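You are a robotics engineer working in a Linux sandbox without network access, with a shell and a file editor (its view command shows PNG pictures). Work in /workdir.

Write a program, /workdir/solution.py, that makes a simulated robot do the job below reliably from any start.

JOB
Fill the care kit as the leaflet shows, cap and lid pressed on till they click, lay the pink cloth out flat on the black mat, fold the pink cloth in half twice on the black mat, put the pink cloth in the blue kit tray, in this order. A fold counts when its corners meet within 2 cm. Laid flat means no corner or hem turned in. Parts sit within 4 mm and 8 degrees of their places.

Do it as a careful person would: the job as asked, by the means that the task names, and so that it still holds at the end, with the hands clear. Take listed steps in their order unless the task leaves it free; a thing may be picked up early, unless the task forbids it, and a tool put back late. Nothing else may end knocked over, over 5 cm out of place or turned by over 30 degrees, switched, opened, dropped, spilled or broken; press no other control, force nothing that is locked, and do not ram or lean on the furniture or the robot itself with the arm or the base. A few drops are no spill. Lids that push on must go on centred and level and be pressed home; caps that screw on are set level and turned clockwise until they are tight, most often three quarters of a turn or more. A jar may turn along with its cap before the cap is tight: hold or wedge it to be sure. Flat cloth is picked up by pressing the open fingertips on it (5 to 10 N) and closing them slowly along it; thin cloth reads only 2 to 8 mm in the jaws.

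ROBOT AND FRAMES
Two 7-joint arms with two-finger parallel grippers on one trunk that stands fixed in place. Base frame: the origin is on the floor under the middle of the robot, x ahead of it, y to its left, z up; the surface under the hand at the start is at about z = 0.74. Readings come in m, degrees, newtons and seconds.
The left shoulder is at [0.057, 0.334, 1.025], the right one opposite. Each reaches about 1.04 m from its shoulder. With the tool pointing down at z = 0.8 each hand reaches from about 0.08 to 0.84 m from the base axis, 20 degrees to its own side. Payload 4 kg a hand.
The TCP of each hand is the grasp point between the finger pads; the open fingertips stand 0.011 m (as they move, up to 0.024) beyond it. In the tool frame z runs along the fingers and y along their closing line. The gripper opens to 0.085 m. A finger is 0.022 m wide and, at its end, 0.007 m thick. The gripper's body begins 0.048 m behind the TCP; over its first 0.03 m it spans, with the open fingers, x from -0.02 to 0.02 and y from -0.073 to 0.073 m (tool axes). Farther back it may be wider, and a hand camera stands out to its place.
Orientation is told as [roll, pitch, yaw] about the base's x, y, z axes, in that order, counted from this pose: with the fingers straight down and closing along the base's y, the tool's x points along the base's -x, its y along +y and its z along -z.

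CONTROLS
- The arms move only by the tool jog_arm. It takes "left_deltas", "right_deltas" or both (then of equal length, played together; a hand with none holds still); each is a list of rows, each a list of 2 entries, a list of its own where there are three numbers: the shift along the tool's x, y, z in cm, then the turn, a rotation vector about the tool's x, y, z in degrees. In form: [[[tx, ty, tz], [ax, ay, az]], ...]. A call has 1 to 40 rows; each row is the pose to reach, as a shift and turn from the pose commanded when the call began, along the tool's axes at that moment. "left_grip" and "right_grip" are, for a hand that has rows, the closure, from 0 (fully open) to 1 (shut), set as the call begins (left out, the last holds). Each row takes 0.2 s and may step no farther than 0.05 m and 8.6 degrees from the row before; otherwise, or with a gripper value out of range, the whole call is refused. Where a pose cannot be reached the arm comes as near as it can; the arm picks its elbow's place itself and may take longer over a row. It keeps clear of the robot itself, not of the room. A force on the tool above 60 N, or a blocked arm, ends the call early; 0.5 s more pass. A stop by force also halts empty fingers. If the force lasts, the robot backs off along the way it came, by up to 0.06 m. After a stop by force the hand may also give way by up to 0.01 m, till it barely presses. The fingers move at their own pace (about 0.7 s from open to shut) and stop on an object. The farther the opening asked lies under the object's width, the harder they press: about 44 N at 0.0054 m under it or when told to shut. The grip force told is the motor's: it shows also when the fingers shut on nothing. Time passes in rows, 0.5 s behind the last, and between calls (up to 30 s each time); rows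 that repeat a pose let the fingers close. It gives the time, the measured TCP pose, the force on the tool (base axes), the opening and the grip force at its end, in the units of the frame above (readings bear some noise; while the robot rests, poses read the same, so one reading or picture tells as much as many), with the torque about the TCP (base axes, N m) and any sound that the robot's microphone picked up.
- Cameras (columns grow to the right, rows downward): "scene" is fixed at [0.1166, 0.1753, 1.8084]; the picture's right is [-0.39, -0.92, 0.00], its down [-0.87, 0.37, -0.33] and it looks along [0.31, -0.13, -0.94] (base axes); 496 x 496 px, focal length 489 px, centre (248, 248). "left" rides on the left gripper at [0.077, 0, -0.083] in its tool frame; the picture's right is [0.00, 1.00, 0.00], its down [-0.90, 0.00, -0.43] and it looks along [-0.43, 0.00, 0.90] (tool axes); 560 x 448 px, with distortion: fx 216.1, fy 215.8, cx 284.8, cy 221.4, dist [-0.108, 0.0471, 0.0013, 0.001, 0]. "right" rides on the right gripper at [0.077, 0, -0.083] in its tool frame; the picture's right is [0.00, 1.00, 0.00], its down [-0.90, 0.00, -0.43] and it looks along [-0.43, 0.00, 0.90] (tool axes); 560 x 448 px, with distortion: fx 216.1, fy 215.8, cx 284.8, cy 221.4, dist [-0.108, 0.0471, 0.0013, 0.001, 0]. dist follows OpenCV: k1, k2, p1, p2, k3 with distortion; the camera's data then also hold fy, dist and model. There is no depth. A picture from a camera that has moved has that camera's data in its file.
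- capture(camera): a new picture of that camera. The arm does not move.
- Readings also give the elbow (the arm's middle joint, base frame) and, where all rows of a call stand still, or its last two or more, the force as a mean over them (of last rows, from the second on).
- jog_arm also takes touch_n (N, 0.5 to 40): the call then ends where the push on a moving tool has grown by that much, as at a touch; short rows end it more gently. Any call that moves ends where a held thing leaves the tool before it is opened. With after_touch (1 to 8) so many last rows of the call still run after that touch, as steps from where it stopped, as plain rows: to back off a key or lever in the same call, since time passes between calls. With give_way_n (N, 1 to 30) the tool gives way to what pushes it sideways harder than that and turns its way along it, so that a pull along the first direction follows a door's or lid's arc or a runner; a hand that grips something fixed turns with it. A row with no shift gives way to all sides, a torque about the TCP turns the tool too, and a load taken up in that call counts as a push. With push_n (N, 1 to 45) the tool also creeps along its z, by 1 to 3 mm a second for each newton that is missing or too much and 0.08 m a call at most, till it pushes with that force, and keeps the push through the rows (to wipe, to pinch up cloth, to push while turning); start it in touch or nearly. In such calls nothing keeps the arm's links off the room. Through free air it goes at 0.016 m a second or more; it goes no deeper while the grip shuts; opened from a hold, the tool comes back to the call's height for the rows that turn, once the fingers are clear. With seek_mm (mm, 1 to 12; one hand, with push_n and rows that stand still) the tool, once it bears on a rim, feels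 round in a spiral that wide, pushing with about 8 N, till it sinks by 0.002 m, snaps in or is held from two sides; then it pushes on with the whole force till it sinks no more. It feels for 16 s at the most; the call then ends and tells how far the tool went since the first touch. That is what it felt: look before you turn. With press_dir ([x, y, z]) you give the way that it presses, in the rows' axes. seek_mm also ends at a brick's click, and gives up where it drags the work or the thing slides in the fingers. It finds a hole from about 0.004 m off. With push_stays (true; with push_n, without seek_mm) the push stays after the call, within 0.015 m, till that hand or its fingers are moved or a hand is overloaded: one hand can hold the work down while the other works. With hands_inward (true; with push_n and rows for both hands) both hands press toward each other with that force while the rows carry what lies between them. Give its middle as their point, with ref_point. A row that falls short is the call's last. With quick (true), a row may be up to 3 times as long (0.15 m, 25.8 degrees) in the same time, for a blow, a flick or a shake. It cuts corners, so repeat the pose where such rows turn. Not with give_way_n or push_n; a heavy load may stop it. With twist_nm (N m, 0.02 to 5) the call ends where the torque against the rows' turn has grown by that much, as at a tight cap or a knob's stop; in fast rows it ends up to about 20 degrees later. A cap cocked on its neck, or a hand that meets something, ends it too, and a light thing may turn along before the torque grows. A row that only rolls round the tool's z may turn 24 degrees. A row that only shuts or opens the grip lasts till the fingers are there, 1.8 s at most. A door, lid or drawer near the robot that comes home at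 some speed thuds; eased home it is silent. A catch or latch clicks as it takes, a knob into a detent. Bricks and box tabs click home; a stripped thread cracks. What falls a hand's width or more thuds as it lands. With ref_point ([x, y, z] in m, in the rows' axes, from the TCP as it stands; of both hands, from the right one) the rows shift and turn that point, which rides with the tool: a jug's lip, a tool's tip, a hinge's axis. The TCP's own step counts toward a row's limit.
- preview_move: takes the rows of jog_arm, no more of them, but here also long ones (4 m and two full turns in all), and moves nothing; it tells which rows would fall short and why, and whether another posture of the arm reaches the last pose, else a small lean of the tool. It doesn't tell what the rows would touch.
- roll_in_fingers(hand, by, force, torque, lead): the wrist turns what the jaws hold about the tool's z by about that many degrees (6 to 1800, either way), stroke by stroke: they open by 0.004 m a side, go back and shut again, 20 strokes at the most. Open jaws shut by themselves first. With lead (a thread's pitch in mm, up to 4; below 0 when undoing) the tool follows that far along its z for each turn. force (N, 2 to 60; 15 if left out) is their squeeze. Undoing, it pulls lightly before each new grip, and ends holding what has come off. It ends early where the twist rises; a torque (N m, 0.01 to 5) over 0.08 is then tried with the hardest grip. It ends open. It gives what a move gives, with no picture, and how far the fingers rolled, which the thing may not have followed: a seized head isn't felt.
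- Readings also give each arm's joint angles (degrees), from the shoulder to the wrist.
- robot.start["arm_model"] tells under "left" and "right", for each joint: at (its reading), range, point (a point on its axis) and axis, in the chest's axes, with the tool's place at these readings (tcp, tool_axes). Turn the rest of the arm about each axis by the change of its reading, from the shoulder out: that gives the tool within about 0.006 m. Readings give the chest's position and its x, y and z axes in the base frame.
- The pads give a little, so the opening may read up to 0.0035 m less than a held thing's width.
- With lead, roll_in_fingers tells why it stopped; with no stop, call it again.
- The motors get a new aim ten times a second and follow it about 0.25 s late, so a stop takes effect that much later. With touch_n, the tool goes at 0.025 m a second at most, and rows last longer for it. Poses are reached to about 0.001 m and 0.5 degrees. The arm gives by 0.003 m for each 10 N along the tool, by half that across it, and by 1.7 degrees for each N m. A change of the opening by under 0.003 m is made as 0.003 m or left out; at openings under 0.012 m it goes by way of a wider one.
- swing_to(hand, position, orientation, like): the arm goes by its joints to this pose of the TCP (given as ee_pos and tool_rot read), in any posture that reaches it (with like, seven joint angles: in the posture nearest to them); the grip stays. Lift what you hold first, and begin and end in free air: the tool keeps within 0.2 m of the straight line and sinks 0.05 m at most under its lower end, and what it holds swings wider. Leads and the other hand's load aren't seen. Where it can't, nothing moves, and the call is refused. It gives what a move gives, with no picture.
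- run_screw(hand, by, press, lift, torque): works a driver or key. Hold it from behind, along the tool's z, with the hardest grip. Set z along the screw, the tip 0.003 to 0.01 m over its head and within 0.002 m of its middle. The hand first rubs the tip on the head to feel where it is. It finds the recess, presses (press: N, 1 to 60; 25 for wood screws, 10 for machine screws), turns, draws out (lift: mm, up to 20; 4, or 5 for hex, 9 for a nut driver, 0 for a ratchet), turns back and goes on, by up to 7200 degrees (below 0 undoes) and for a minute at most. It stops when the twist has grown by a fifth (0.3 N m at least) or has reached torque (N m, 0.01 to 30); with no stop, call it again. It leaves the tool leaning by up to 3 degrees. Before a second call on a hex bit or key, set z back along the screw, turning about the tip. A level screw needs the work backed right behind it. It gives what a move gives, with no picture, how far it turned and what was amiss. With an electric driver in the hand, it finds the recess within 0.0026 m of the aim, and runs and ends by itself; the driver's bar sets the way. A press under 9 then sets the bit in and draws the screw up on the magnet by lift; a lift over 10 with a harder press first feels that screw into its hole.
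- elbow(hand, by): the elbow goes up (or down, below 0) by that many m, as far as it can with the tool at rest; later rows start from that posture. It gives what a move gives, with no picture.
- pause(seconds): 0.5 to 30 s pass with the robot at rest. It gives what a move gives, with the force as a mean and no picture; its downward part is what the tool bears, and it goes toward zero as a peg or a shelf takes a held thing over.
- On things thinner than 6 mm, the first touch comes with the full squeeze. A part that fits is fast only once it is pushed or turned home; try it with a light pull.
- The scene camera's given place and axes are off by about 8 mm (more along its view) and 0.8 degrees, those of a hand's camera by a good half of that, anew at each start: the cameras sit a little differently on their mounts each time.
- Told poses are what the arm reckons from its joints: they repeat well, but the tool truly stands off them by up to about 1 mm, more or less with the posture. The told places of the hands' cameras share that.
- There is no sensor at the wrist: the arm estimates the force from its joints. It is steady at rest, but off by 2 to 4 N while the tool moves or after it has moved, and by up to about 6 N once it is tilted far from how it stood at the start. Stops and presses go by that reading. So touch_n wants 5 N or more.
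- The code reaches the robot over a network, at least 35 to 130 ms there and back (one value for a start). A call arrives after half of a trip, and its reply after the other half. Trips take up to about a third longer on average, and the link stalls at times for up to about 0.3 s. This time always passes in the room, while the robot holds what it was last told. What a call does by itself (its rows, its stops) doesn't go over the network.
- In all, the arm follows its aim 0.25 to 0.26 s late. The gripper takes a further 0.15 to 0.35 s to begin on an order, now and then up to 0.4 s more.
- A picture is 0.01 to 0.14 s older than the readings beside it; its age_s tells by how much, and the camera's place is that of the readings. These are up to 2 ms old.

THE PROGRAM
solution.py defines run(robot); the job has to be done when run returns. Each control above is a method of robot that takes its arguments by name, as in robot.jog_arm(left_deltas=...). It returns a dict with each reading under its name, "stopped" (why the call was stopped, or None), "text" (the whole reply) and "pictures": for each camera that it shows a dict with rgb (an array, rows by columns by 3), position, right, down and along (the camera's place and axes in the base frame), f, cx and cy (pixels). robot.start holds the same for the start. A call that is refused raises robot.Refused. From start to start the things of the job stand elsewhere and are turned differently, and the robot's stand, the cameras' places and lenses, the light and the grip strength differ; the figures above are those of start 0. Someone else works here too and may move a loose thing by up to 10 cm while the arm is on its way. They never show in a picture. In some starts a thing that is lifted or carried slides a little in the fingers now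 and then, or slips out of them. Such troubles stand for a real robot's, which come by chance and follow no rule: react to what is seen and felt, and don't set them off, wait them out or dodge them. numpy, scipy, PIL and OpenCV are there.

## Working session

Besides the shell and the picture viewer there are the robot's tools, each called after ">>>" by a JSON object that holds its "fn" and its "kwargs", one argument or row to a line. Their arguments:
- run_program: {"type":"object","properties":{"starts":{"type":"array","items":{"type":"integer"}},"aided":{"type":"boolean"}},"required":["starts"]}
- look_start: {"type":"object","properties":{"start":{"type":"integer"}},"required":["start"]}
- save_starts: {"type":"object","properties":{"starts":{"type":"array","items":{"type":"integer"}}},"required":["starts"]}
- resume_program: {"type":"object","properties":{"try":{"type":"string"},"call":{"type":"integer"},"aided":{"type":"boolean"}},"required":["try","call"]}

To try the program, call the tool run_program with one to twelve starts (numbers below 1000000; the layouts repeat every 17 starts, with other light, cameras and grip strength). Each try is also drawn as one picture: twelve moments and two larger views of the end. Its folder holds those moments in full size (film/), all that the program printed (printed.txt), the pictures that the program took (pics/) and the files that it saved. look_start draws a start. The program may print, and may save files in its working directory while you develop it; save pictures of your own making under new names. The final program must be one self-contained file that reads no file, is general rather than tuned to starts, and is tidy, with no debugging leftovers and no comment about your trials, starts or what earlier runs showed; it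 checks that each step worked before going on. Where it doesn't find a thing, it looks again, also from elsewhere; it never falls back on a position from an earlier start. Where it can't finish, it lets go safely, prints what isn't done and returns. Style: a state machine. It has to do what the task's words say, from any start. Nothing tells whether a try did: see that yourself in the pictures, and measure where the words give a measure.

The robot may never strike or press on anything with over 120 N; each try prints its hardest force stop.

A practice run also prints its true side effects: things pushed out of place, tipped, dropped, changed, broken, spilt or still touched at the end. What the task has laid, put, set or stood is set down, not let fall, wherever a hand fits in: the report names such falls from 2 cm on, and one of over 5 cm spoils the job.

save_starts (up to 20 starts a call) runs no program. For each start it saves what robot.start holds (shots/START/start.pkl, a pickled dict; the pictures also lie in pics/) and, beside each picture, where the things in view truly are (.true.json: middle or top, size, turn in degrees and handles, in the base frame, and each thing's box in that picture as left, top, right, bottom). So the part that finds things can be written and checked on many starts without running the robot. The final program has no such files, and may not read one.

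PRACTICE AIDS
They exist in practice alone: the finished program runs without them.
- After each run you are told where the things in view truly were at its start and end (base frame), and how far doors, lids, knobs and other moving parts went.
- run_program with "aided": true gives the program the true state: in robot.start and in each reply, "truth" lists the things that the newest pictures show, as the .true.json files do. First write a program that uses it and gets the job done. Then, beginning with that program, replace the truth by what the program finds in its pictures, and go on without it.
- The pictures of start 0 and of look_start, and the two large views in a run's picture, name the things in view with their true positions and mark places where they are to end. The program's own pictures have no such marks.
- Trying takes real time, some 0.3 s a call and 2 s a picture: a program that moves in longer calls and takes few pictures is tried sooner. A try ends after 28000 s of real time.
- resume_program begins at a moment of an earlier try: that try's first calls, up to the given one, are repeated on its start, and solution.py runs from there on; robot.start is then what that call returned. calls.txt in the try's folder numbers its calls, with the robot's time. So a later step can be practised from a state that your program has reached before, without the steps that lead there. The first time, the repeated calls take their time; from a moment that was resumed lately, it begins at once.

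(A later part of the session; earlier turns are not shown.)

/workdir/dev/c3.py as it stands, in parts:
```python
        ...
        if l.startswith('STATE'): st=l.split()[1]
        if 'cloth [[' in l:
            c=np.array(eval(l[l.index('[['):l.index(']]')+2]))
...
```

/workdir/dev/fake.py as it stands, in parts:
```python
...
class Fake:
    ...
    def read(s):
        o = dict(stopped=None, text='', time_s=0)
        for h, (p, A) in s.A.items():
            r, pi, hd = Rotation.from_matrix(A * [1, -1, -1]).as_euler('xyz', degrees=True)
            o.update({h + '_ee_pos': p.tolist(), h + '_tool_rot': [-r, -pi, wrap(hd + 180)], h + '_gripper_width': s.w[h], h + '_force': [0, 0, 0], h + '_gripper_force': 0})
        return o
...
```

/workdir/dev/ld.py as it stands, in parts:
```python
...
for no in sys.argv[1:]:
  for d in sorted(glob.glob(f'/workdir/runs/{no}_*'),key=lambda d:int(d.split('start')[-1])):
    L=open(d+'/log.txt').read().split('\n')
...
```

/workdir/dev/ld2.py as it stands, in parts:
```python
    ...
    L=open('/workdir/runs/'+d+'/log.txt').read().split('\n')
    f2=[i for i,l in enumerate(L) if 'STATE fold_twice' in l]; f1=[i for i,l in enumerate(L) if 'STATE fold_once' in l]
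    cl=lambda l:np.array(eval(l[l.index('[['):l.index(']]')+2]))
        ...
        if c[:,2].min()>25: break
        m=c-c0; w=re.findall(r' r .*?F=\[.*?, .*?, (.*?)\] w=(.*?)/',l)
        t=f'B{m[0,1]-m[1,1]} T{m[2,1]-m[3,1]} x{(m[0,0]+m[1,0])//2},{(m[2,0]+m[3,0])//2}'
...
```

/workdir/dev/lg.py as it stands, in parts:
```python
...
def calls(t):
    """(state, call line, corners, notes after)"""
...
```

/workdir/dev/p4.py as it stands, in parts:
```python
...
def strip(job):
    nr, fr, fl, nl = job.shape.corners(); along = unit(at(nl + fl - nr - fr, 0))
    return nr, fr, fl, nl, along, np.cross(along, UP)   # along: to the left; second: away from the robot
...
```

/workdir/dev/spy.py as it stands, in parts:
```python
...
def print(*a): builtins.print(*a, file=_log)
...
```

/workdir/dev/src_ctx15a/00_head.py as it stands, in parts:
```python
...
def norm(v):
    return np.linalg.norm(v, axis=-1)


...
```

View /workdir/v/m.png

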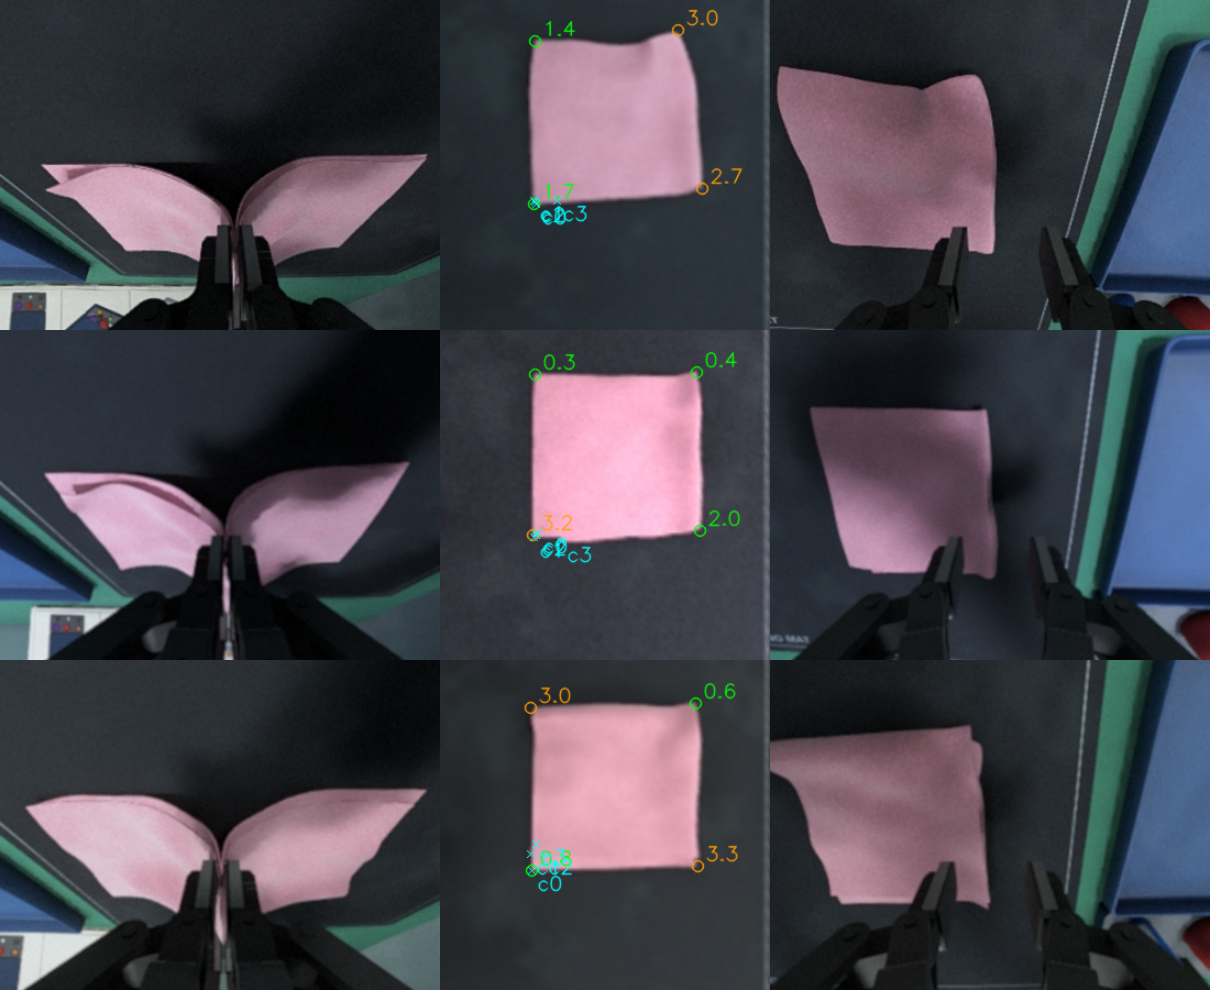

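```bash
cd /workdir; for r in 085 086 087 088 089 090; do dev/st.sh $r 300 | tail -n +2 | cut -c1-200; done; ls -t dev/*.py | head -12; cat dev/e36.py; cat src/20_view.py
```

```text
085_start57 STORY s57 {'beta': 20} hang all20 [0,0][12,2][3,4] J2.4/4.0 24 laid all11 [0,2][7,-6][5,2]
086_start57 STORY s57 {'beta': 38} hang all24 [1,-1][12,2][5,2] J3.3/3.5 24 laid all19 [1,4][12,-10][4,7]
087_start57 STORY s57 {'side': 0.05} hang all28 [0,0][11,2][4,2] J3.3/3.5 25 laid all14 [-2,5][0,-8][3,6]
088_start63 STORY s63 {'beta': 20} hang all17 [1,4][13,0][7,3] J2.0/3.6 25 laid all15 [1,2][14,-4][12,6]
089_start63 STORY s63 {'beta': 38} hang all15 [1,4][13,1][6,3] J2.0/3.6 24 laid all18 [3,1][12,-7][15,9]
090_start63 STORY s63 {'side': 0.05} hang all18 [1,5][14,1][6,4] J2.0/3.2 24 laid all22 [3,3][-1,-12][9,8]
dev/c3.py
dev/ld2.py
dev/ld.py
dev/e37.py
dev/spy.py
dev/e36.py
dev/e35.py
dev/tb.py
dev/lg.py
dev/e34.py
dev/res.py
dev/fake.py
PLAN = eval(open('/workdir/dev/plan').read())
def trail2(self, end, onward, run, beta=0, side=0.0, taut=0.995, top=0.165):
    def station(middle, height):
        turn = wrap(2 * (bearing(poses['left'].tip - poses['right'].tip) - bearing(onward) - 90)) / -2
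        return {hand: fingertips_on(at(middle + spin(turn) @ (pose.tip - start) * taut, TABLE + height),
                                    pose.heading + turn, pose.pitch, 0, 0) for hand, pose in poses.items()}
    poses = dict(self.hands.pose)
    start = (poses['left'].tip + poses['right'].tip) / 2
    way = spin(beta) @ onward
    across = spin(90) @ onward
    end0 = end - across * side
    self.carry([station(start, top), station(end0 - way * run, top)], 0.02)
    rep('hang')
    st = [station(end0 - way * run * left, height) for left, height in ((0.93, 0.128), (0.74, 0.112), (0.45, 0.07), (0.115, 0.02), (0, 0.006))]
    if side: st = st[:-1] + [station(end0 + across * side * 0.7 - way * 0.008, 0.012), station(end, 0.006)]
    self.carry(st, 0.015)
    self.let_go(*poses)
def rep(tag):
    SPY.job.hands.look('left'); C = SPY.C()
    o = ORDER
    SPY.story.append(tag + f' all{_i(norm(C[:, None] - C).max())} ' + ''.join(str(_i((C[k] - C[o[0]])[[0, 2] if tag == 'hang' else [0, 1]])).replace(' ', '') for k in o[1:]))
def _run(robot):
    global ORDER
    s, v = PLAN[variant()]
    job = setup(robot, f'/workdir/runs/084_start{s}/log.txt')
    job.hands.look('right'); C = SPY.C()
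    # B-right, B-left, T-right, T-left: taken from the flat cloth of the log
    flat = [eval(l.split('cloth', 1)[1].rsplit(']', 1)[0] + ']') for l in open(f'/workdir/runs/084_start{s}/log.txt').read().split('STATE fold_once')[0].split('\n') if l.startswith('      cloth')][-1]
    ORDER = np.argsort(-np.array(flat) @ [2, -1, 0])
    SPY.story.append(f's{s} {v}')
    trail2(job, job.mat.world([0.04, -0.125, 0]), job.mat.way(-90), 0.28, **v)
    job.look_at_cloth(TABLE + 0.004); rep('laid')
    builtins.print(' '.join(SPY.story))


# ---------------------------------------------------------------------------- pictures

TABLE_COLOUR = np.array([77.0, 145.0, 123.0])
COLOURS = ('table', 'tray', 'grey', 'white', 'dark', 'red', 'orange', 'brown', 'yellow', 'green',
           'blue', 'purple')


def sort_colours(rgb):
    """How well each pixel fits each of COLOURS, with the green table as the white balance."""
    red, green, blue = np.moveaxis(rgb, -1, 0)
    table = rgb[(green > 1.4 * red) & (green > 0.98 * blue) & (green > 50)]
    gain = TABLE_COLOUR / np.median(table, 0) if len(table) > 500 else 1.0
    balanced = (cv2.GaussianBlur(rgb, (0, 0), 0.6) * gain / 255).astype(np.float32)
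    hue, sat, value = np.moveaxis(cv2.cvtColor(balanced, cv2.COLOR_RGB2HSV), -1, 0)

    def tint(middle, half, least):
        return ramp(np.abs(wrap(hue - middle)), half + 8, half) * ramp(sat, least - 0.12, least)

    pale = ramp(sat, 0.36, 0.24)
    glare = np.maximum(tint(42, 20, 0.2), pale) * ramp(value, 0.55, 0.7)
    return np.stack([
        tint(161, 7, 0.33), tint(217, 10, 0.36), pale * ramp(value, 0.22, 0.32),
        pale * ramp(value, 0.36, 0.52), np.maximum(ramp(value, 0.2, 0.13), pale * ramp(value, 0.5, 0.4)),
        tint(0, 9, 0.55), np.maximum(tint(33, 14, 0.3) * ramp(value, 0.4, 0.55), glare), tint(27, 15, 0.42),
        tint(60, 12, 0.5), tint(134, 11, 0.5), tint(212, 10, 0.62), tint(270, 15, 0.28)], -1)


class View:
    """A picture by the camera of the hand at pose. mount (a turn and a shift) corrects the camera's place."""

    def __init__(self, picture, pose, opening, mount):
        self.rgb = picture['rgb'].astype(np.float32)
        self.told_origin = pose.point + pose.axes @ CAMERA_ON_TOOL
        self.told_axes = Rotation.from_matrix(
            np.array([picture['right'], picture['down'], picture['along']]).T).as_matrix()
        self.focal = np.array([picture['f'], picture.get('fy', picture['f'])])
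        self.centre = np.array([picture['cx'], picture['cy']]) - 0.5
        self.dist = np.array(picture.get('dist', np.zeros(5)), float)
        self.remount(mount)
        self.colours = sort_colours(self.rgb)
        hidden = np.pad(np.zeros(np.subtract(self.rgb.shape[:2], 2), np.uint8), 1, constant_values=1)
        for piece in hand_pieces(opening)[:8]:
            pixels = self.project(pose.point + piece @ pose.axes.T)
            cv2.fillConvexPoly(hidden, cv2.convexHull(pixels.astype(np.int32)), 1)
        self.free = cv2.dilate(hidden, np.ones((9, 9))) == 0

    def remount(self, mount):
        self.axes = self.told_axes @ Rotation.from_rotvec(mount[:3]).as_matrix()
        self.origin = self.told_origin + self.told_axes @ mount[3:]

    def project(self, points):
        local = (points - self.origin) @ self.axes
        depth = np.maximum(local[..., 2], 1e-3)
        x, y = local[..., 0] / depth, local[..., 1] / depth
        k1, k2, p1, p2, k3 = self.dist
        r2 = np.minimum(x * x + y * y, 6.0)
        gain = 1 + r2 * (k1 + r2 * (k2 + r2 * k3))
        bent = np.stack([x * gain + 2 * p1 * x * y + p2 * (r2 + 2 * x * x),
                         y * gain + 2 * p2 * x * y + p1 * (r2 + 2 * y * y)], -1)
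        return bent * self.focal + self.centre

    def pixels(self, points):
        u, v = np.moveaxis(np.rint(self.project(points).clip(-1, 1e4)).astype(int), -1, 0)
        return v.clip(0, self.rgb.shape[0] - 1), u.clip(0, self.rgb.shape[1] - 1)

    def shows(self, points):
        return self.free[self.pixels(points)]

    def sample(self, image, points):
        pixels = np.moveaxis(self.project(points)[..., ::-1], -1, 0)
        return map_coordinates(image, pixels, order=1, mode='nearest')

    def colour_at(self, points, colour):
        """How well the points fit a colour, given by its name or by one number for each point."""
        return self.colours[(*self.pixels(points), COLOURS.index(colour) if isinstance(colour, str) else colour)]

    def edges(self, image, points, normals, span):
        """For each point: how far along its normal the image rises most steeply, and by how much."""
        step = 0.0002
        offsets = np.arange(-span - 0.002, span + 0.002, step)
        profile = self.sample(image, points[:, None] + offsets[:, None] * normals[:, None])
        slope = gaussian_filter1d(profile, 3.0, axis=1, order=1, mode='nearest')
        peak = slope[:, 10:-10].argmax(1) + 10
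        before, top, after = (slope[np.arange(len(points)), peak + k] for k in (-1, 0, 1))
        fine = np.clip(0.5 * (before - after) / np.minimum(before - 2 * top + after, -1e-9), -1, 1)
        clear = (top >= before) & (top >= after) & self.shows(points)
        return offsets[peak] + step * fine, top * clear


def opened(mask, size):
    """The mask without what is thinner than size."""
    return cv2.morphologyEx(mask.astype(np.uint8), cv2.MORPH_OPEN, np.ones((size, size))) > 0


def largest(mask):
    """The mask's largest connected patch."""
    count, labels, stats, _ = cv2.connectedComponentsWithStats(mask.astype(np.uint8))
    return labels == 1 + stats[1:, cv2.CC_STAT_AREA].argmax() if count > 1 else mask


def spot_rectangle(view, colour, z, least_area):
    """The middle, the sides and the turn of the largest patch of this colour at height z, or None."""
    cells = at(view.origin, z) + grid(0.5, 0.005)
    patch = cells[largest(opened(square(view.shows(cells) & (view.colour_at(cells, colour) > 0.5)), 7)).ravel()]
    return cv2.minAreaRect(patch[:, :2].astype(np.float32)) if len(patch) * 0.005 ** 2 > least_area else None


@dataclass(frozen=True, eq=False)
class Outline:
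    """Points on a thing's edges, in its own frame; the normals lead to where shade(rgb) is higher."""
    points: np.ndarray
    normals: np.ndarray
    shade: np.ndarray


def rectangle(low, high, z):
    """Points on a rectangle's sides, clear of its corners, and their outward normals."""
    points, normals = [], []
    for along, across in ((0, 1), (1, 0)):
        for side, sign in ((low, -1), (high, 1)):
            for t in np.linspace(low[along] + 0.015, high[along] - 0.015, 24):
                points.append(np.eye(3)[along] * t + np.eye(3)[across] * side[across] + UP * z)
                normals.append(np.eye(3)[across] * sign)
    return np.array(points), np.array(normals)


def align(outline, place, views, mount=None):
    """Moves place till the outline lies on the edges in the views; corrects mount too if given.

    Returns the place, the mount and the share of the outline in view that found its edge.
    """
    def placed(x):
        return Place(at(x[:2], place.origin[2]), math.degrees(x[2]))

    def misfits(x):
        moved = placed(x).world(outline.points)
        found = [] if mount is None else [x[3:6] / 0.03, x[6:] / 0.02]
        for view, (keep, pixels, across) in zip(views, seen):
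            if mount is not None:
                view.remount(x[3:])
            found.append(((view.project(moved[keep]) - pixels) * across).sum(1))
        return np.concatenate(found)

    x = np.r_[place.origin[:2], math.radians(place.turn), [] if mount is None else mount]
    for span in (0.014, 0.008, 0.004, 0.002, 0.002):
        points, normals = placed(x).world(outline.points), outline.normals @ spin(placed(x).turn).T
        seen = []
        for view in views:
            offsets, strength = view.edges(view.rgb @ outline.shade, points, normals, span)
            keep = strength > 0.35
            edge = (points + offsets[:, None] * normals)[keep]
            pixels = view.project(edge)
            tangent = unit(view.project(edge + 0.001 * np.cross(UP, normals[keep])) - pixels)
            seen.append((keep, pixels, tangent[:, ::-1] * [1, -1]))
        if sum(keep.sum() for keep, _, _ in seen) < 30:
            return place, mount, 0.0
        x = least_squares(misfits, x, loss='cauchy', f_scale=150 * span, x_scale=0.001).x
    good = (np.abs(misfits(x)) < 0.8).sum() / sum(view.shows(points).sum() for view in views)
    return placed(x), x[3:], good
```

```bash
cd /workdir; cat > dev/ld3.py <<'E'
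"""ld3.py RUNS: where the hands pinched the strip against its true middle line, and what came of it"""
import sys,glob,re,numpy as np
rows=[]
for no in sys.argv[1:]:
  for d in sorted(glob.glob(f'/workdir/runs/{no}_*'),key=lambda d:int(d.split('start')[-1])):
    T=open(d+'/log.txt').read(); L=T.split('\n')
    tr=[i for i,l in enumerate(L) if l.strip().startswith('trail')]
    f2=[i for i,l in enumerate(L) if 'STATE fold_twice' in l]; f1=[i for i,l in enumerate(L) if 'STATE fold_once' in l]
    if len(f2)!=1 or tr[-1]<f2[-1]: continue
    M=np.array(eval(re.findall(r'align \((\[.*?\])',T.split('STATE inspect')[0])[-1]))
    cl=lambda l:np.array(eval(l[l.index('[['):l.index(']]')+2]))
    flat=cl([l for l in L[:f1[-1]] if 'cloth [[' in l][-1]); o=np.argsort(-flat@[2,-1,0]); br=np.argmax(flat@[1,-1,0]); o=[br]+list(o[1:])
    seg=L[f2[-1]:tr[-1]]; calls=[(seg[i],cl(seg[i+1])[o][:,:2]) for i in range(len(seg)-1) if seg[i].startswith('  #') and 'cloth [[' in seg[i+1]]
    both=[k for k,(l,c) in enumerate(calls) if ' l [' in l and ' r [' in l]
    l,_=calls[both[0]]; c=calls[both[0]-1][1]
    P={h:np.array(eval(re.findall(f' {h} (\\[.*?\\])',l)[0]))[:2]-M for h in 'lr'}
    rot=eval(re.findall(r' r \[.*?\] (\[.*?\])',l)[0]); P['r']=P['r']+np.array([np.cos(np.radians(rot[2])),np.sin(np.radians(rot[2]))])*0.0
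    u=(c[1]-c[0])/np.linalg.norm(c[1]-c[0]); mid=(c[0]+c[1])/2
    dl,dr=(P['l']-mid)@u,(P['r']-mid)@u
    shut=[k for k in both if "'left_grip': 1.0" in calls[k][0]][1]; m=calls[shut][1]-c
    e=calls[-1][1]-calls[-1][1][0]; w=re.findall(r'w=(.*?)/',calls[shut][0])
    s=lambda v:str(np.asarray(v).tolist()).replace(' ','')
    print(d[14:].replace('_start','s'),f'L{dl:5.1f} R{dr:5.1f} T-B{s((c[2]-c[0]))}{s(c[3]-c[1])} gather Br{s(m[0])} Bl{s(m[1])} w',*w,'end',s(e[1:]))
    rows.append([dl,dr,m[1,0]-m[0,0],m[1,1]+m[0,1],*e[1:].ravel()])
r=np.array(rows); r=r[np.abs(r[:,4])<40]
print('mean',r.mean(0).round(1),'sd',r.std(0).round(1))
print('corr Blx~L-R',np.corrcoef(r[:,0]-r[:,1],r[:,4])[0,1].round(2),'~gather x',np.corrcoef(r[:,2],r[:,4])[0,1].round(2),'Bly~R',np.corrcoef(r[:,1],r[:,5])[0,1].round(2))
E
python3 dev/ld3.py 082 083 084 091
```

```text
082s34 L  0.2 R -0.5 T-B[4,3][-3,-4] gather Br[-1,18] Bl[-13,-24] w 8.4 3.2 end [[-14,2],[-2,-17],[-15,-2]]
082s35 L -4.4 R -1.3 T-B[0,2][-2,0] gather Br[-3,18] Bl[-5,-23] w 2.0 3.1 end [[5,6],[9,-10],[5,6]]
082s36 L -1.9 R -1.7 T-B[2,3][0,-1] gather Br[1,20] Bl[0,-20] w 1.9 3.3 end [[0,2],[-7,-19],[-1,-3]]
082s37 L  3.2 R  0.4 T-B[1,11][-2,5] gather Br[6,0] Bl[6,0] w 2.4 2.0 end [[3,1],[-2,-28],[-14,-25]]
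082s39 L  1.4 R  0.5 T-B[3,1][-1,-4] gather Br[-10,20] Bl[6,-15] w 1.9 3.5 end [[3,3],[13,-15],[10,0]]
082s40 L  1.8 R  0.9 T-B[0,3][1,1] gather Br[-5,17] Bl[-7,-22] w 2.7 2.7 end [[-2,3],[19,-5],[6,4]]
082s42 L -1.6 R  0.0 T-B[9,15][-1,-2] gather Br[-2,21] Bl[0,-19] w 1.7 4.1 end [[-4,1],[0,-14],[-6,-4]]
082s44 L  1.6 R  3.2 T-B[2,4][0,0] gather Br[-6,20] Bl[-1,-20] w 1.9 3.0 end [[10,0],[5,-10],[16,-2]]
082s45 L -1.0 R -0.0 T-B[-2,3][0,0] gather Br[-7,24] Bl[5,-18] w 2.0 2.9 end [[11,3],[-1,-14],[16,2]]
082s49 L  2.2 R  5.7 T-B[-3,12][-3,-1] gather Br[-9,19] Bl[2,-17] w 2.2 3.3 end [[-3,-3],[11,-16],[33,-9]]
083s35 L -6.6 R -2.8 T-B[0,-3][-1,-2] gather Br[-2,16] Bl[-2,-22] w 2.0 3.1 end [[-8,1],[3,-5],[-4,0]]
083s36 L  0.1 R  1.3 T-B[1,4][0,-1] gather Br[-1,20] Bl[-2,-21] w 1.9 4.4 end [[-11,-2],[3,-7],[-16,-9]]
083s37 L  1.6 R  2.2 T-B[9,17][1,1] gather Br[-3,20] Bl[-3,-19] w 4.8 3.3 end [[-2,1],[18,-28],[-11,-7]]
083s39 L  2.3 R  3.7 T-B[-2,7][1,2] gather Br[-4,22] Bl[2,-17] w 1.9 2.9 end [[-5,-1],[-14,-25],[-21,-20]]
083s40 L -3.2 R -3.4 T-B[14,-5][-2,-5] gather Br[1,17] Bl[-7,-26] w 1.5 3.2 end [[-11,3],[8,-1],[-9,2]]
083s42 L -3.6 R -2.6 T-B[9,10][-2,-8] gather Br[-4,16] Bl[0,-22] w 2.0 3.1 end [[5,4],[3,-17],[2,-4]]
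083s47 L  0.1 R  3.1 T-B[-1,5][-1,1] gather Br[0,20] Bl[-1,-20] w 1.9 3.7 end [[-9,-4],[-9,-24],[-23,-19]]
083s49 L  1.1 R  1.3 T-B[0,7][-1,4] gather Br[-3,23] Bl[0,-17] w 1.5 3.0 end [[-9,1],[2,-4],[-11,-2]]
083s50 L -1.0 R  0.9 T-B[0,2][-1,-6] gather Br[1,20] Bl[0,-20] w 2.0 3.6 end [[-9,1],[-5,-13],[-8,-2]]
084s52 L -2.6 R  0.8 T-B[0,0][-1,-3] gather Br[0,17] Bl[-3,-20] w 7.6 4.3 end [[-8,4],[8,-4],[-10,2]]
084s53 L -2.8 R -0.7 T-B[2,1][0,-4] gather Br[2,17] Bl[-2,-21] w 1.7 2.9 end [[64,-13],[-85,-59],[-94,-61]]
084s57 L -4.3 R  0.0 T-B[1,-1][-1,-4] gather Br[-2,17] Bl[-3,-21] w 7.3 3.3 end [[-2,6],[16,1],[2,8]]
084s58 L -2.3 R  0.1 T-B[0,-3][-2,-2] gather Br[-2,19] Bl[-3,-22] w 1.5 3.6 end [[-15,2],[0,-5],[-11,3]]
084s61 L -1.5 R  1.4 T-B[0,1][-2,1] gather Br[-4,23] Bl[-3,-17] w 2.0 4.0 end [[-7,-5],[-10,-15],[-9,-1]]
084s63 L -0.5 R  3.9 T-B[1,-1][-4,1] gather Br[-4,17] Bl[-4,-21] w 2.7 3.2 end [[-3,0],[12,-6],[2,2]]
084s64 L  3.4 R  3.6 T-B[0,9][0,6] gather Br[-11,21] Bl[-3,-14] w 2.0 3.2 end [[0,0],[0,-20],[-2,-7]]
084s66 L -3.0 R -0.8 T-B[-3,-1][-1,-5] gather Br[-5,14] Bl[-8,-20] w 3.2 3.2 end [[6,10],[14,-3],[10,9]]
084s67 L -0.1 R -0.9 T-B[2,0][2,-8] gather Br[0,23] Bl[2,-19] w 1.5 3.2 end [[-9,6],[-5,-5],[-6,1]]
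091s76 L -0.1 R  2.2 T-B[3,8][-2,-2] gather Br[9,17] Bl[-5,-24] w 2.3 4.2 end [[3,2],[3,-19],[2,1]]
091s77 L -5.8 R -3.2 T-B[-3,-2][1,-6] gather Br[-5,20] Bl[-4,-21] w 7.5 3.6 end [[-24,4],[-9,-6],[-9,5]]
091s85 L -1.3 R  1.2 T-B[2,4][-2,-2] gather Br[-1,17] Bl[3,-17] w 8.4 3.2 end [[2,1],[9,-10],[0,6]]
091s88 L  0.0 R -0.2 T-B[9,9][-1,-2] gather Br[0,17] Bl[-4,-24] w 2.3 2.9 end [[-4,3],[-8,-22],[-2,1]]
091s99 L -2.9 R  4.6 T-B[-3,8][18,5] gather Br[-5,22] Bl[2,-19] w 1.8 3.5 end [[-14,1],[-24,-18],[-2,5]]
mean [ -0.9   0.7   0.9  -0.8  -3.9   1.8   1.9 -12.6  -2.7  -1.8] sd [ 2.5  2.2  6.1  4.5  7.6  3.   9.7  7.9 11.4  7.7]
corr Blx~L-R 0.2 ~gather x 0.27 Bly~R -0.58
```

```bash
cd /workdir; cat > /tmp/lv.py <<'E'
import sys,glob,re,numpy as np
for no in sys.argv[1:]:
  for d in sorted(glob.glob(f'/workdir/runs/{no}_*'),key=lambda d:int(d.split('start')[-1])):
    T=open(d+'/log.txt').read()
    if 'STATE fold_twice' not in T: continue
    L=[l for l in T.split('STATE fold_twice')[1].split('STATE')[0].split('\n') if l.startswith('  #') and ' r [' in l]
    R=[(eval(re.findall(r' r (\[.*?\])',l)[0])[2],eval(re.findall(r' r \[.*?\] (\[.*?\])',l)[0]),eval(re.findall(r' r .*?F=(\[.*?\])',l)[0])[2],float(re.findall(r' r .*?w=(.*?)/',l)[0])) for l in L]
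    k=next(i for i,r in enumerate(R) if r[1][1]<-20)
    g=next(i for i,r in enumerate(R) if r[3]<7)
    print(d[14:].replace('_start','s'),'land %.1f F%.0f'%(R[2][0],R[2][2]),'| lean %+.1f F%.0f roll %.1f'%(R[k][0]-R[2][0],R[k][2],R[k][1][0]),'|',' '.join('%+.1f/%.0f'%(r[0]-R[2][0],r[2]) for r in R[g-1:g+5]),'w',R[g+1][3],R[g+4][3] if len(R)>g+4 else '')
E
python3 /tmp/lv.py 084 091
```

```text
084s52 land 763.4 F11 | lean +1.3 F8 roll 0.4 | +4.3/8 +4.4/4 +6.4/0 +7.5/-0 +7.4/0 +7.5/-0 w 4.3 3.3
084s53 land 763.6 F7 | lean +0.9 F2 roll 0.2 | +3.3/2 +3.2/1 +6.4/-2 +7.4/-2 +7.8/-2 +7.9/-2 w 2.9 2.0
084s57 land 763.7 F9 | lean +1.3 F6 roll 0.3 | +4.3/6 +4.4/4 +5.3/-0 +6.5/-1 +7.0/0 +7.2/0 w 3.3 3.3
084s58 land 762.8 F10 | lean +1.4 F8 roll 0.3 | +4.0/9 +4.4/6 +4.9/0 +7.2/-0 +7.3/0 +7.0/-0 w 3.6 4.8
084s61 land 762.9 F12 | lean +1.3 F8 roll 0.1 | +3.7/10 +3.8/5 +5.6/-0 +7.0/-1 +6.7/-1 +6.9/-1 w 4.0 2.6
084s63 land 763.0 F6 | lean +1.3 F6 roll 0.5 | +4.1/7 +4.2/6 +6.1/-2 +7.7/-2 +6.8/-0 +6.7/-0 w 3.2 3.2
084s64 land 763.6 F8 | lean +0.9 F6 roll 0.1 | +3.3/6 +3.3/4 +5.8/1 +6.8/0 +7.5/1 +7.4/1 w 3.2 2.7
084s66 land 764.1 F10 | lean +0.7 F3 roll 0.4 | +2.9/4 +3.1/2 +5.8/-1 +7.0/-2 +6.6/-1 +6.7/-1 w 3.2 2.7
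084s67 land 762.8 F13 | lean +0.8 F9 roll 0.2 | +3.4/13 +3.3/8 +5.3/1 +6.3/0 +6.6/1 +6.5/1 w 3.2 4.1
091s68 land 763.4 F9 | lean +1.5 F8 roll -0.1 | +4.4/6 +4.5/5 +5.6/-0 +3.1/1 +2.8/0 +1.6/2 w 1.5 37.6
091s71 land 763.0 F5 | lean +0.8 F2 roll 0.2 | +3.2/3 +2.6/1 +5.6/-2 +3.1/-0 +2.7/1 +1.6/0 w 3.2 38.0
091s72 land 763.0 F9 | lean +1.0 F6 roll 0.1 | +3.4/8 +3.4/6 +5.9/-1 +3.4/2 +3.0/2 +2.2/0 w 2.3 38.0
091s76 land 763.3 F10 | lean +1.0 F5 roll 0.5 | +3.3/6 +3.1/4 +5.9/0 +6.9/0 +7.3/0 +7.3/0 w 4.2 3.4
091s77 land 763.8 F8 | lean +0.7 F4 roll 0.1 | +3.4/6 +3.4/4 +5.6/0 +6.8/1 +6.4/1 +6.5/0 w 3.6 4.8
091s84 land 763.5 F11 | lean +0.7 F7 roll -0.1 | +3.3/8 +3.3/3 +6.6/-1 +3.3/1 +2.9/2 +1.8/1 w 2.3 38.0
091s85 land 763.0 F9 | lean +0.9 F7 roll 0.0 | +3.5/8 +3.4/5 +6.2/-0 +7.0/-0 +7.8/1 +7.8/1 w 3.2 3.5
091s88 land 763.4 F7 | lean +0.8 F6 roll 0.1 | +3.4/6 +3.3/5 +5.6/1 +7.0/1 +7.0/0 +7.5/2 w 2.9 2.3
091s93 land 763.6 F9 | lean +2.3 F8 roll 0.1 | +3.8/7 +5.7/7 +6.5/1 +3.7/4 +3.1/4 +2.2/2 w 1.5 38.4
091s99 land 763.2 F9 | lean +2.0 F9 roll 0.0 | +3.9/9 +4.0/7 +5.7/-0 +6.9/0 +7.1/1 +6.8/2 w 3.5 2.8
```

```bash
cd /workdir; for d in runs/08[234]_* runs/091_*; do python3 - $d <<'E'
import sys,re
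T=open(sys.argv[1]+'/log.txt').read()
if 'STATE fold_once' in T:
    a,b=T.split('STATE fold_once')[:2]
    print(sys.argv[1][5:].replace('_start','s'),'lack',re.findall(r'is_flat \(.*?, (\d+)',a)[-4:],re.findall(r"corners \((.*)\)",b)[0].replace("'",'').replace(' ','') if 'corners (' in b else '',re.findall(r'NOTE (T-B.*)',T)[:1])
E
done | tr -d "'"
```

```text
082s34 lack [38, 8, 9, 5]  [T-B[-4,-3][2,1]]
082s35 lack [9, 11, 23, 8]  [T-B[-3,1][0,0]]
082s36 lack [13, 13, 7, 4]  [T-B[-1,1][3,1]]
082s37 lack [22, 11, 11, 9]  [T-B[-2,5][1,11]]
082s39 lack [11, 11, 11, 6]  [T-B[-2,-3][2,-1]]
082s40 lack [16, 12, 8, 4]  [T-B[-1,3][0,0]]
082s42 lack [12, 13, 16, 12]  [T-B[-2,1][8,12]]
082s44 lack [13, 15, 4, 9]  [T-B[-1,2][1,2]]
082s45 lack [62, 70, 14, 7]  [T-B[-1,2][-2,0]]
082s47 lack [35, 22, 6, 3]  [T-B[-1,5][-2,3]]
082s49 lack [77, 6, 6, 8]  [T-B[-1,6][-3,4]]
083s35 lack [60, 26, 10, 8]  [T-B[-2,0][0,-6]]
083s36 lack [12, 14, 14, 7]  [T-B[-2,0][2,1]]
083s37 lack [15, 17, 24, 9]  [T-B[-1,3][7,15]]
083s39 lack [72, 8, 5, 8]  [T-B[0,4][-2,4]]
083s40 lack [109, 11, 11, 9]  [T-B[-3,-3][14,-6]]
083s42 lack [11, 13, 12, 11]  [T-B[-2,-4][9,9]]
083s44 lack [15, 14, 16, 9]  [T-B[-2,-4][13,-4]]
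083s47 lack [38, 9, 14, 6]  [T-B[-2,4][-4,2]]
083s49 lack [63, 35, 9, 8]  [T-B[-1,4][-2,3]]
083s50 lack [188, 136, 9, 7]  [T-B[-1,-4][0,0]]
083s51 lack [49, 24, 10, 3]  [T-B[-3,-2][2,3]]
084s52 lack [103, 70, 13, 8] sides,[295,293,295,296],diag,[424,410] [T-B[-2,1][-2,-4]]
084s53 lack [8, 6, 5, 5] sides,[293,297,294,291],diag,[421,409] [T-B[-1,-2][0,-2]]
084s57 lack [107, 11, 13, 8] sides,[289,294,297,293],diag,[418,412] [T-B[-3,1][0,-5]]
084s58 lack [109, 10, 11, 8] sides,[294,291,293,295],diag,[419,410] [T-B[-3,1][-1,-5]]
084s61 lack [99, 12, 13, 6] sides,[288,290,297,295],diag,[411,417] [T-B[-3,3][1,-1]]
084s63 lack [112, 37, 12, 7] sides,[289,291,296,295],diag,[416,413] [T-B[-4,3][1,-3]]
084s64 lack [67, 25, 17, 9] sides,[287,291,296,293],diag,[406,418] [T-B[-1,8][-2,6]]
084s66 lack [11, 11, 6, 5] sides,[298,298,293,295],diag,[424,413] [T-B[-1,-3][-3,-4]]
084s67 lack [14, 5, 21, 3] sides,[296,295,294,296],diag,[417,418] [T-B[-1,-6][1,-4]]
091s68 lack [51, 32, 15, 9] sides,[295,295,288,291],diag,[406,420] [T-B[21,13][-8,13]]
091s71 lack [15, 16, 21, 14] sides,[296,294,294,298],diag,[421,415] [T-B[-1,6][4,17]]
091s72 lack [11, 9, 5, 4] sides,[297,293,297,296],diag,[419,417] [T-B[1,-1][1,1]]
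091s76 lack [22, 17, 17, 3] sides,[297,295,295,294],diag,[421,414] [T-B[-2,0][4,6]]
091s77 lack [15, 20, 21, 13] sides,[298,295,294,293],diag,[415,420] [T-B[-1,-2][-4,-4]]
091s84 lack [194, 122, 8, 4] sides,[299,297,295,296],diag,[423,417] [T-B[-1,-1][-1,2]]
091s85 lack [43, 40, 25, 7] sides,[298,296,293,293],diag,[422,412] [T-B[-2,3][-2,-2]]
091s88 lack [17, 24, 17, 5] sides,[295,296,294,294],diag,[422,412] [T-B[-2,-1][6,6]]
091s93 lack [40, 8, 9, 5] sides,[298,295,294,293],diag,[422,412] [T-B[-2,-1][3,2]]
091s99 lack [43, 57, 9, 5] sides,[297,296,294,294],diag,[418,418] [T-B[19,7][-4,5]]
```

```bash
cd /workdir; for d in runs/084_* runs/091_*; do python3 - $d <<'E'
import sys,re
T=open(sys.argv[1]+'/log.txt').read()
if 'STATE fold_twice' in T:
    a,b=T.split('STATE fold_twice')[:2]
    print(sys.argv[1][5:].replace('_start','s'),re.findall(r'is_rectangle \((.*)\)',a)[-1],re.findall(r"corners \((.*)\)",b)[0].replace("'",'').replace(' ',''),re.findall(r'NOTE (T-B.*)',T)[:1], re.findall(r'is_rectangle \((.*)\)',b)[:1], re.findall(r'NOTE (all.*)',T)[:1])
E
done | tr -d "'"
```

```text
084s52 True, [150, 299], 0.99 sides,[148,293,148,299],diag,[331,331] [T-B[-2,1][-2,-4]] [True, [154, 155], 1.04] [all19]
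084s53 True, [150, 299], 0.98 sides,[148,293,148,298],diag,[330,331] [T-B[-1,-2][0,-2]] [np.False_, [177, 205], 1.23] [all165]
084s57 True, [151, 299], 0.98 sides,[146,292,149,298],diag,[328,331] [T-B[-3,1][0,-5]] [True, [152, 153], 1.03] [all19]
084s58 True, [151, 299], 0.98 sides,[147,292,148,297],diag,[329,330] [T-B[-3,1][-1,-5]] [True, [155, 161], 1.07] [all17]
084s61 True, [152, 299], 0.99 sides,[147,294,149,298],diag,[329,334] [T-B[-3,3][1,-1]] [True, [151, 152], 1.01] [all18]
084s63 True, [152, 298], 0.98 sides,[148,290,147,298],diag,[328,330] [T-B[-4,3][1,-3]] [True, [153, 156], 1.02] [all16]
084s64 True, [152, 303], 0.99 sides,[146,290,150,304],diag,[333,331] [T-B[-1,8][-2,6]] [True, [150, 156], 1.02] [all20]
084s66 True, [152, 302], 1.0 sides,[149,295,149,301],diag,[335,332] [T-B[-1,-3][-3,-4]] [True, [151, 158], 1.05] [all15]
084s67 True, [151, 302], 0.99 sides,[148,296,149,299],diag,[332,333] [T-B[-1,-6][1,-4]] [True, [151, 151], 1.03] [all13]
091s68 True, [154, 312], 1.01 sides,[147,294,150,314],diag,[334,342] [T-B[21,13][-8,13]] [np.False_, [152, 269], 0.85] []
091s71 True, [151, 303], 0.99 sides,[148,292,148,302],diag,[334,330] [T-B[-1,6][4,17]] [np.False_, [150, 280], 0.91] []
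091s72 True, [152, 299], 0.99 sides,[148,292,149,297],diag,[330,330] [T-B[1,-1][1,1]] [np.False_, [152, 274], 0.86] []
091s76 True, [153, 302], 0.99 sides,[150,293,148,299],diag,[332,330] [T-B[-2,0][4,6]] [True, [148, 154], 1.0] [all21]
091s77 True, [152, 303], 0.99 sides,[150,292,147,298],diag,[331,330] [T-B[-1,-2][-4,-4]] [True, [150, 155], 1.03] [all24]
091s84 True, [152, 300], 1.0 sides,[150,293,150,300],diag,[332,333] [T-B[-1,-1][-1,2]] [np.False_, [152, 270], 0.89] []
091s85 True, [151, 299], 0.98 sides,[148,293,148,297],diag,[329,332] [T-B[-2,3][-2,-2]] [True, [152, 153], 1.03] [all18]
091s88 True, [152, 300], 0.99 sides,[150,292,148,298],diag,[332,329] [T-B[-2,-1][6,6]] [True, [153, 155], 1.05] [all25]
091s93 True, [152, 301], 0.99 sides,[150,290,147,300],diag,[331,329] [T-B[-2,-1][3,2]] [np.False_, [149, 261], 0.82] []
091s99 True, [151, 304], 0.99 sides,[148,293,148,302],diag,[328,336] [T-B[19,7][-4,5]] [True, [152, 158], 1.02] [all32]
```

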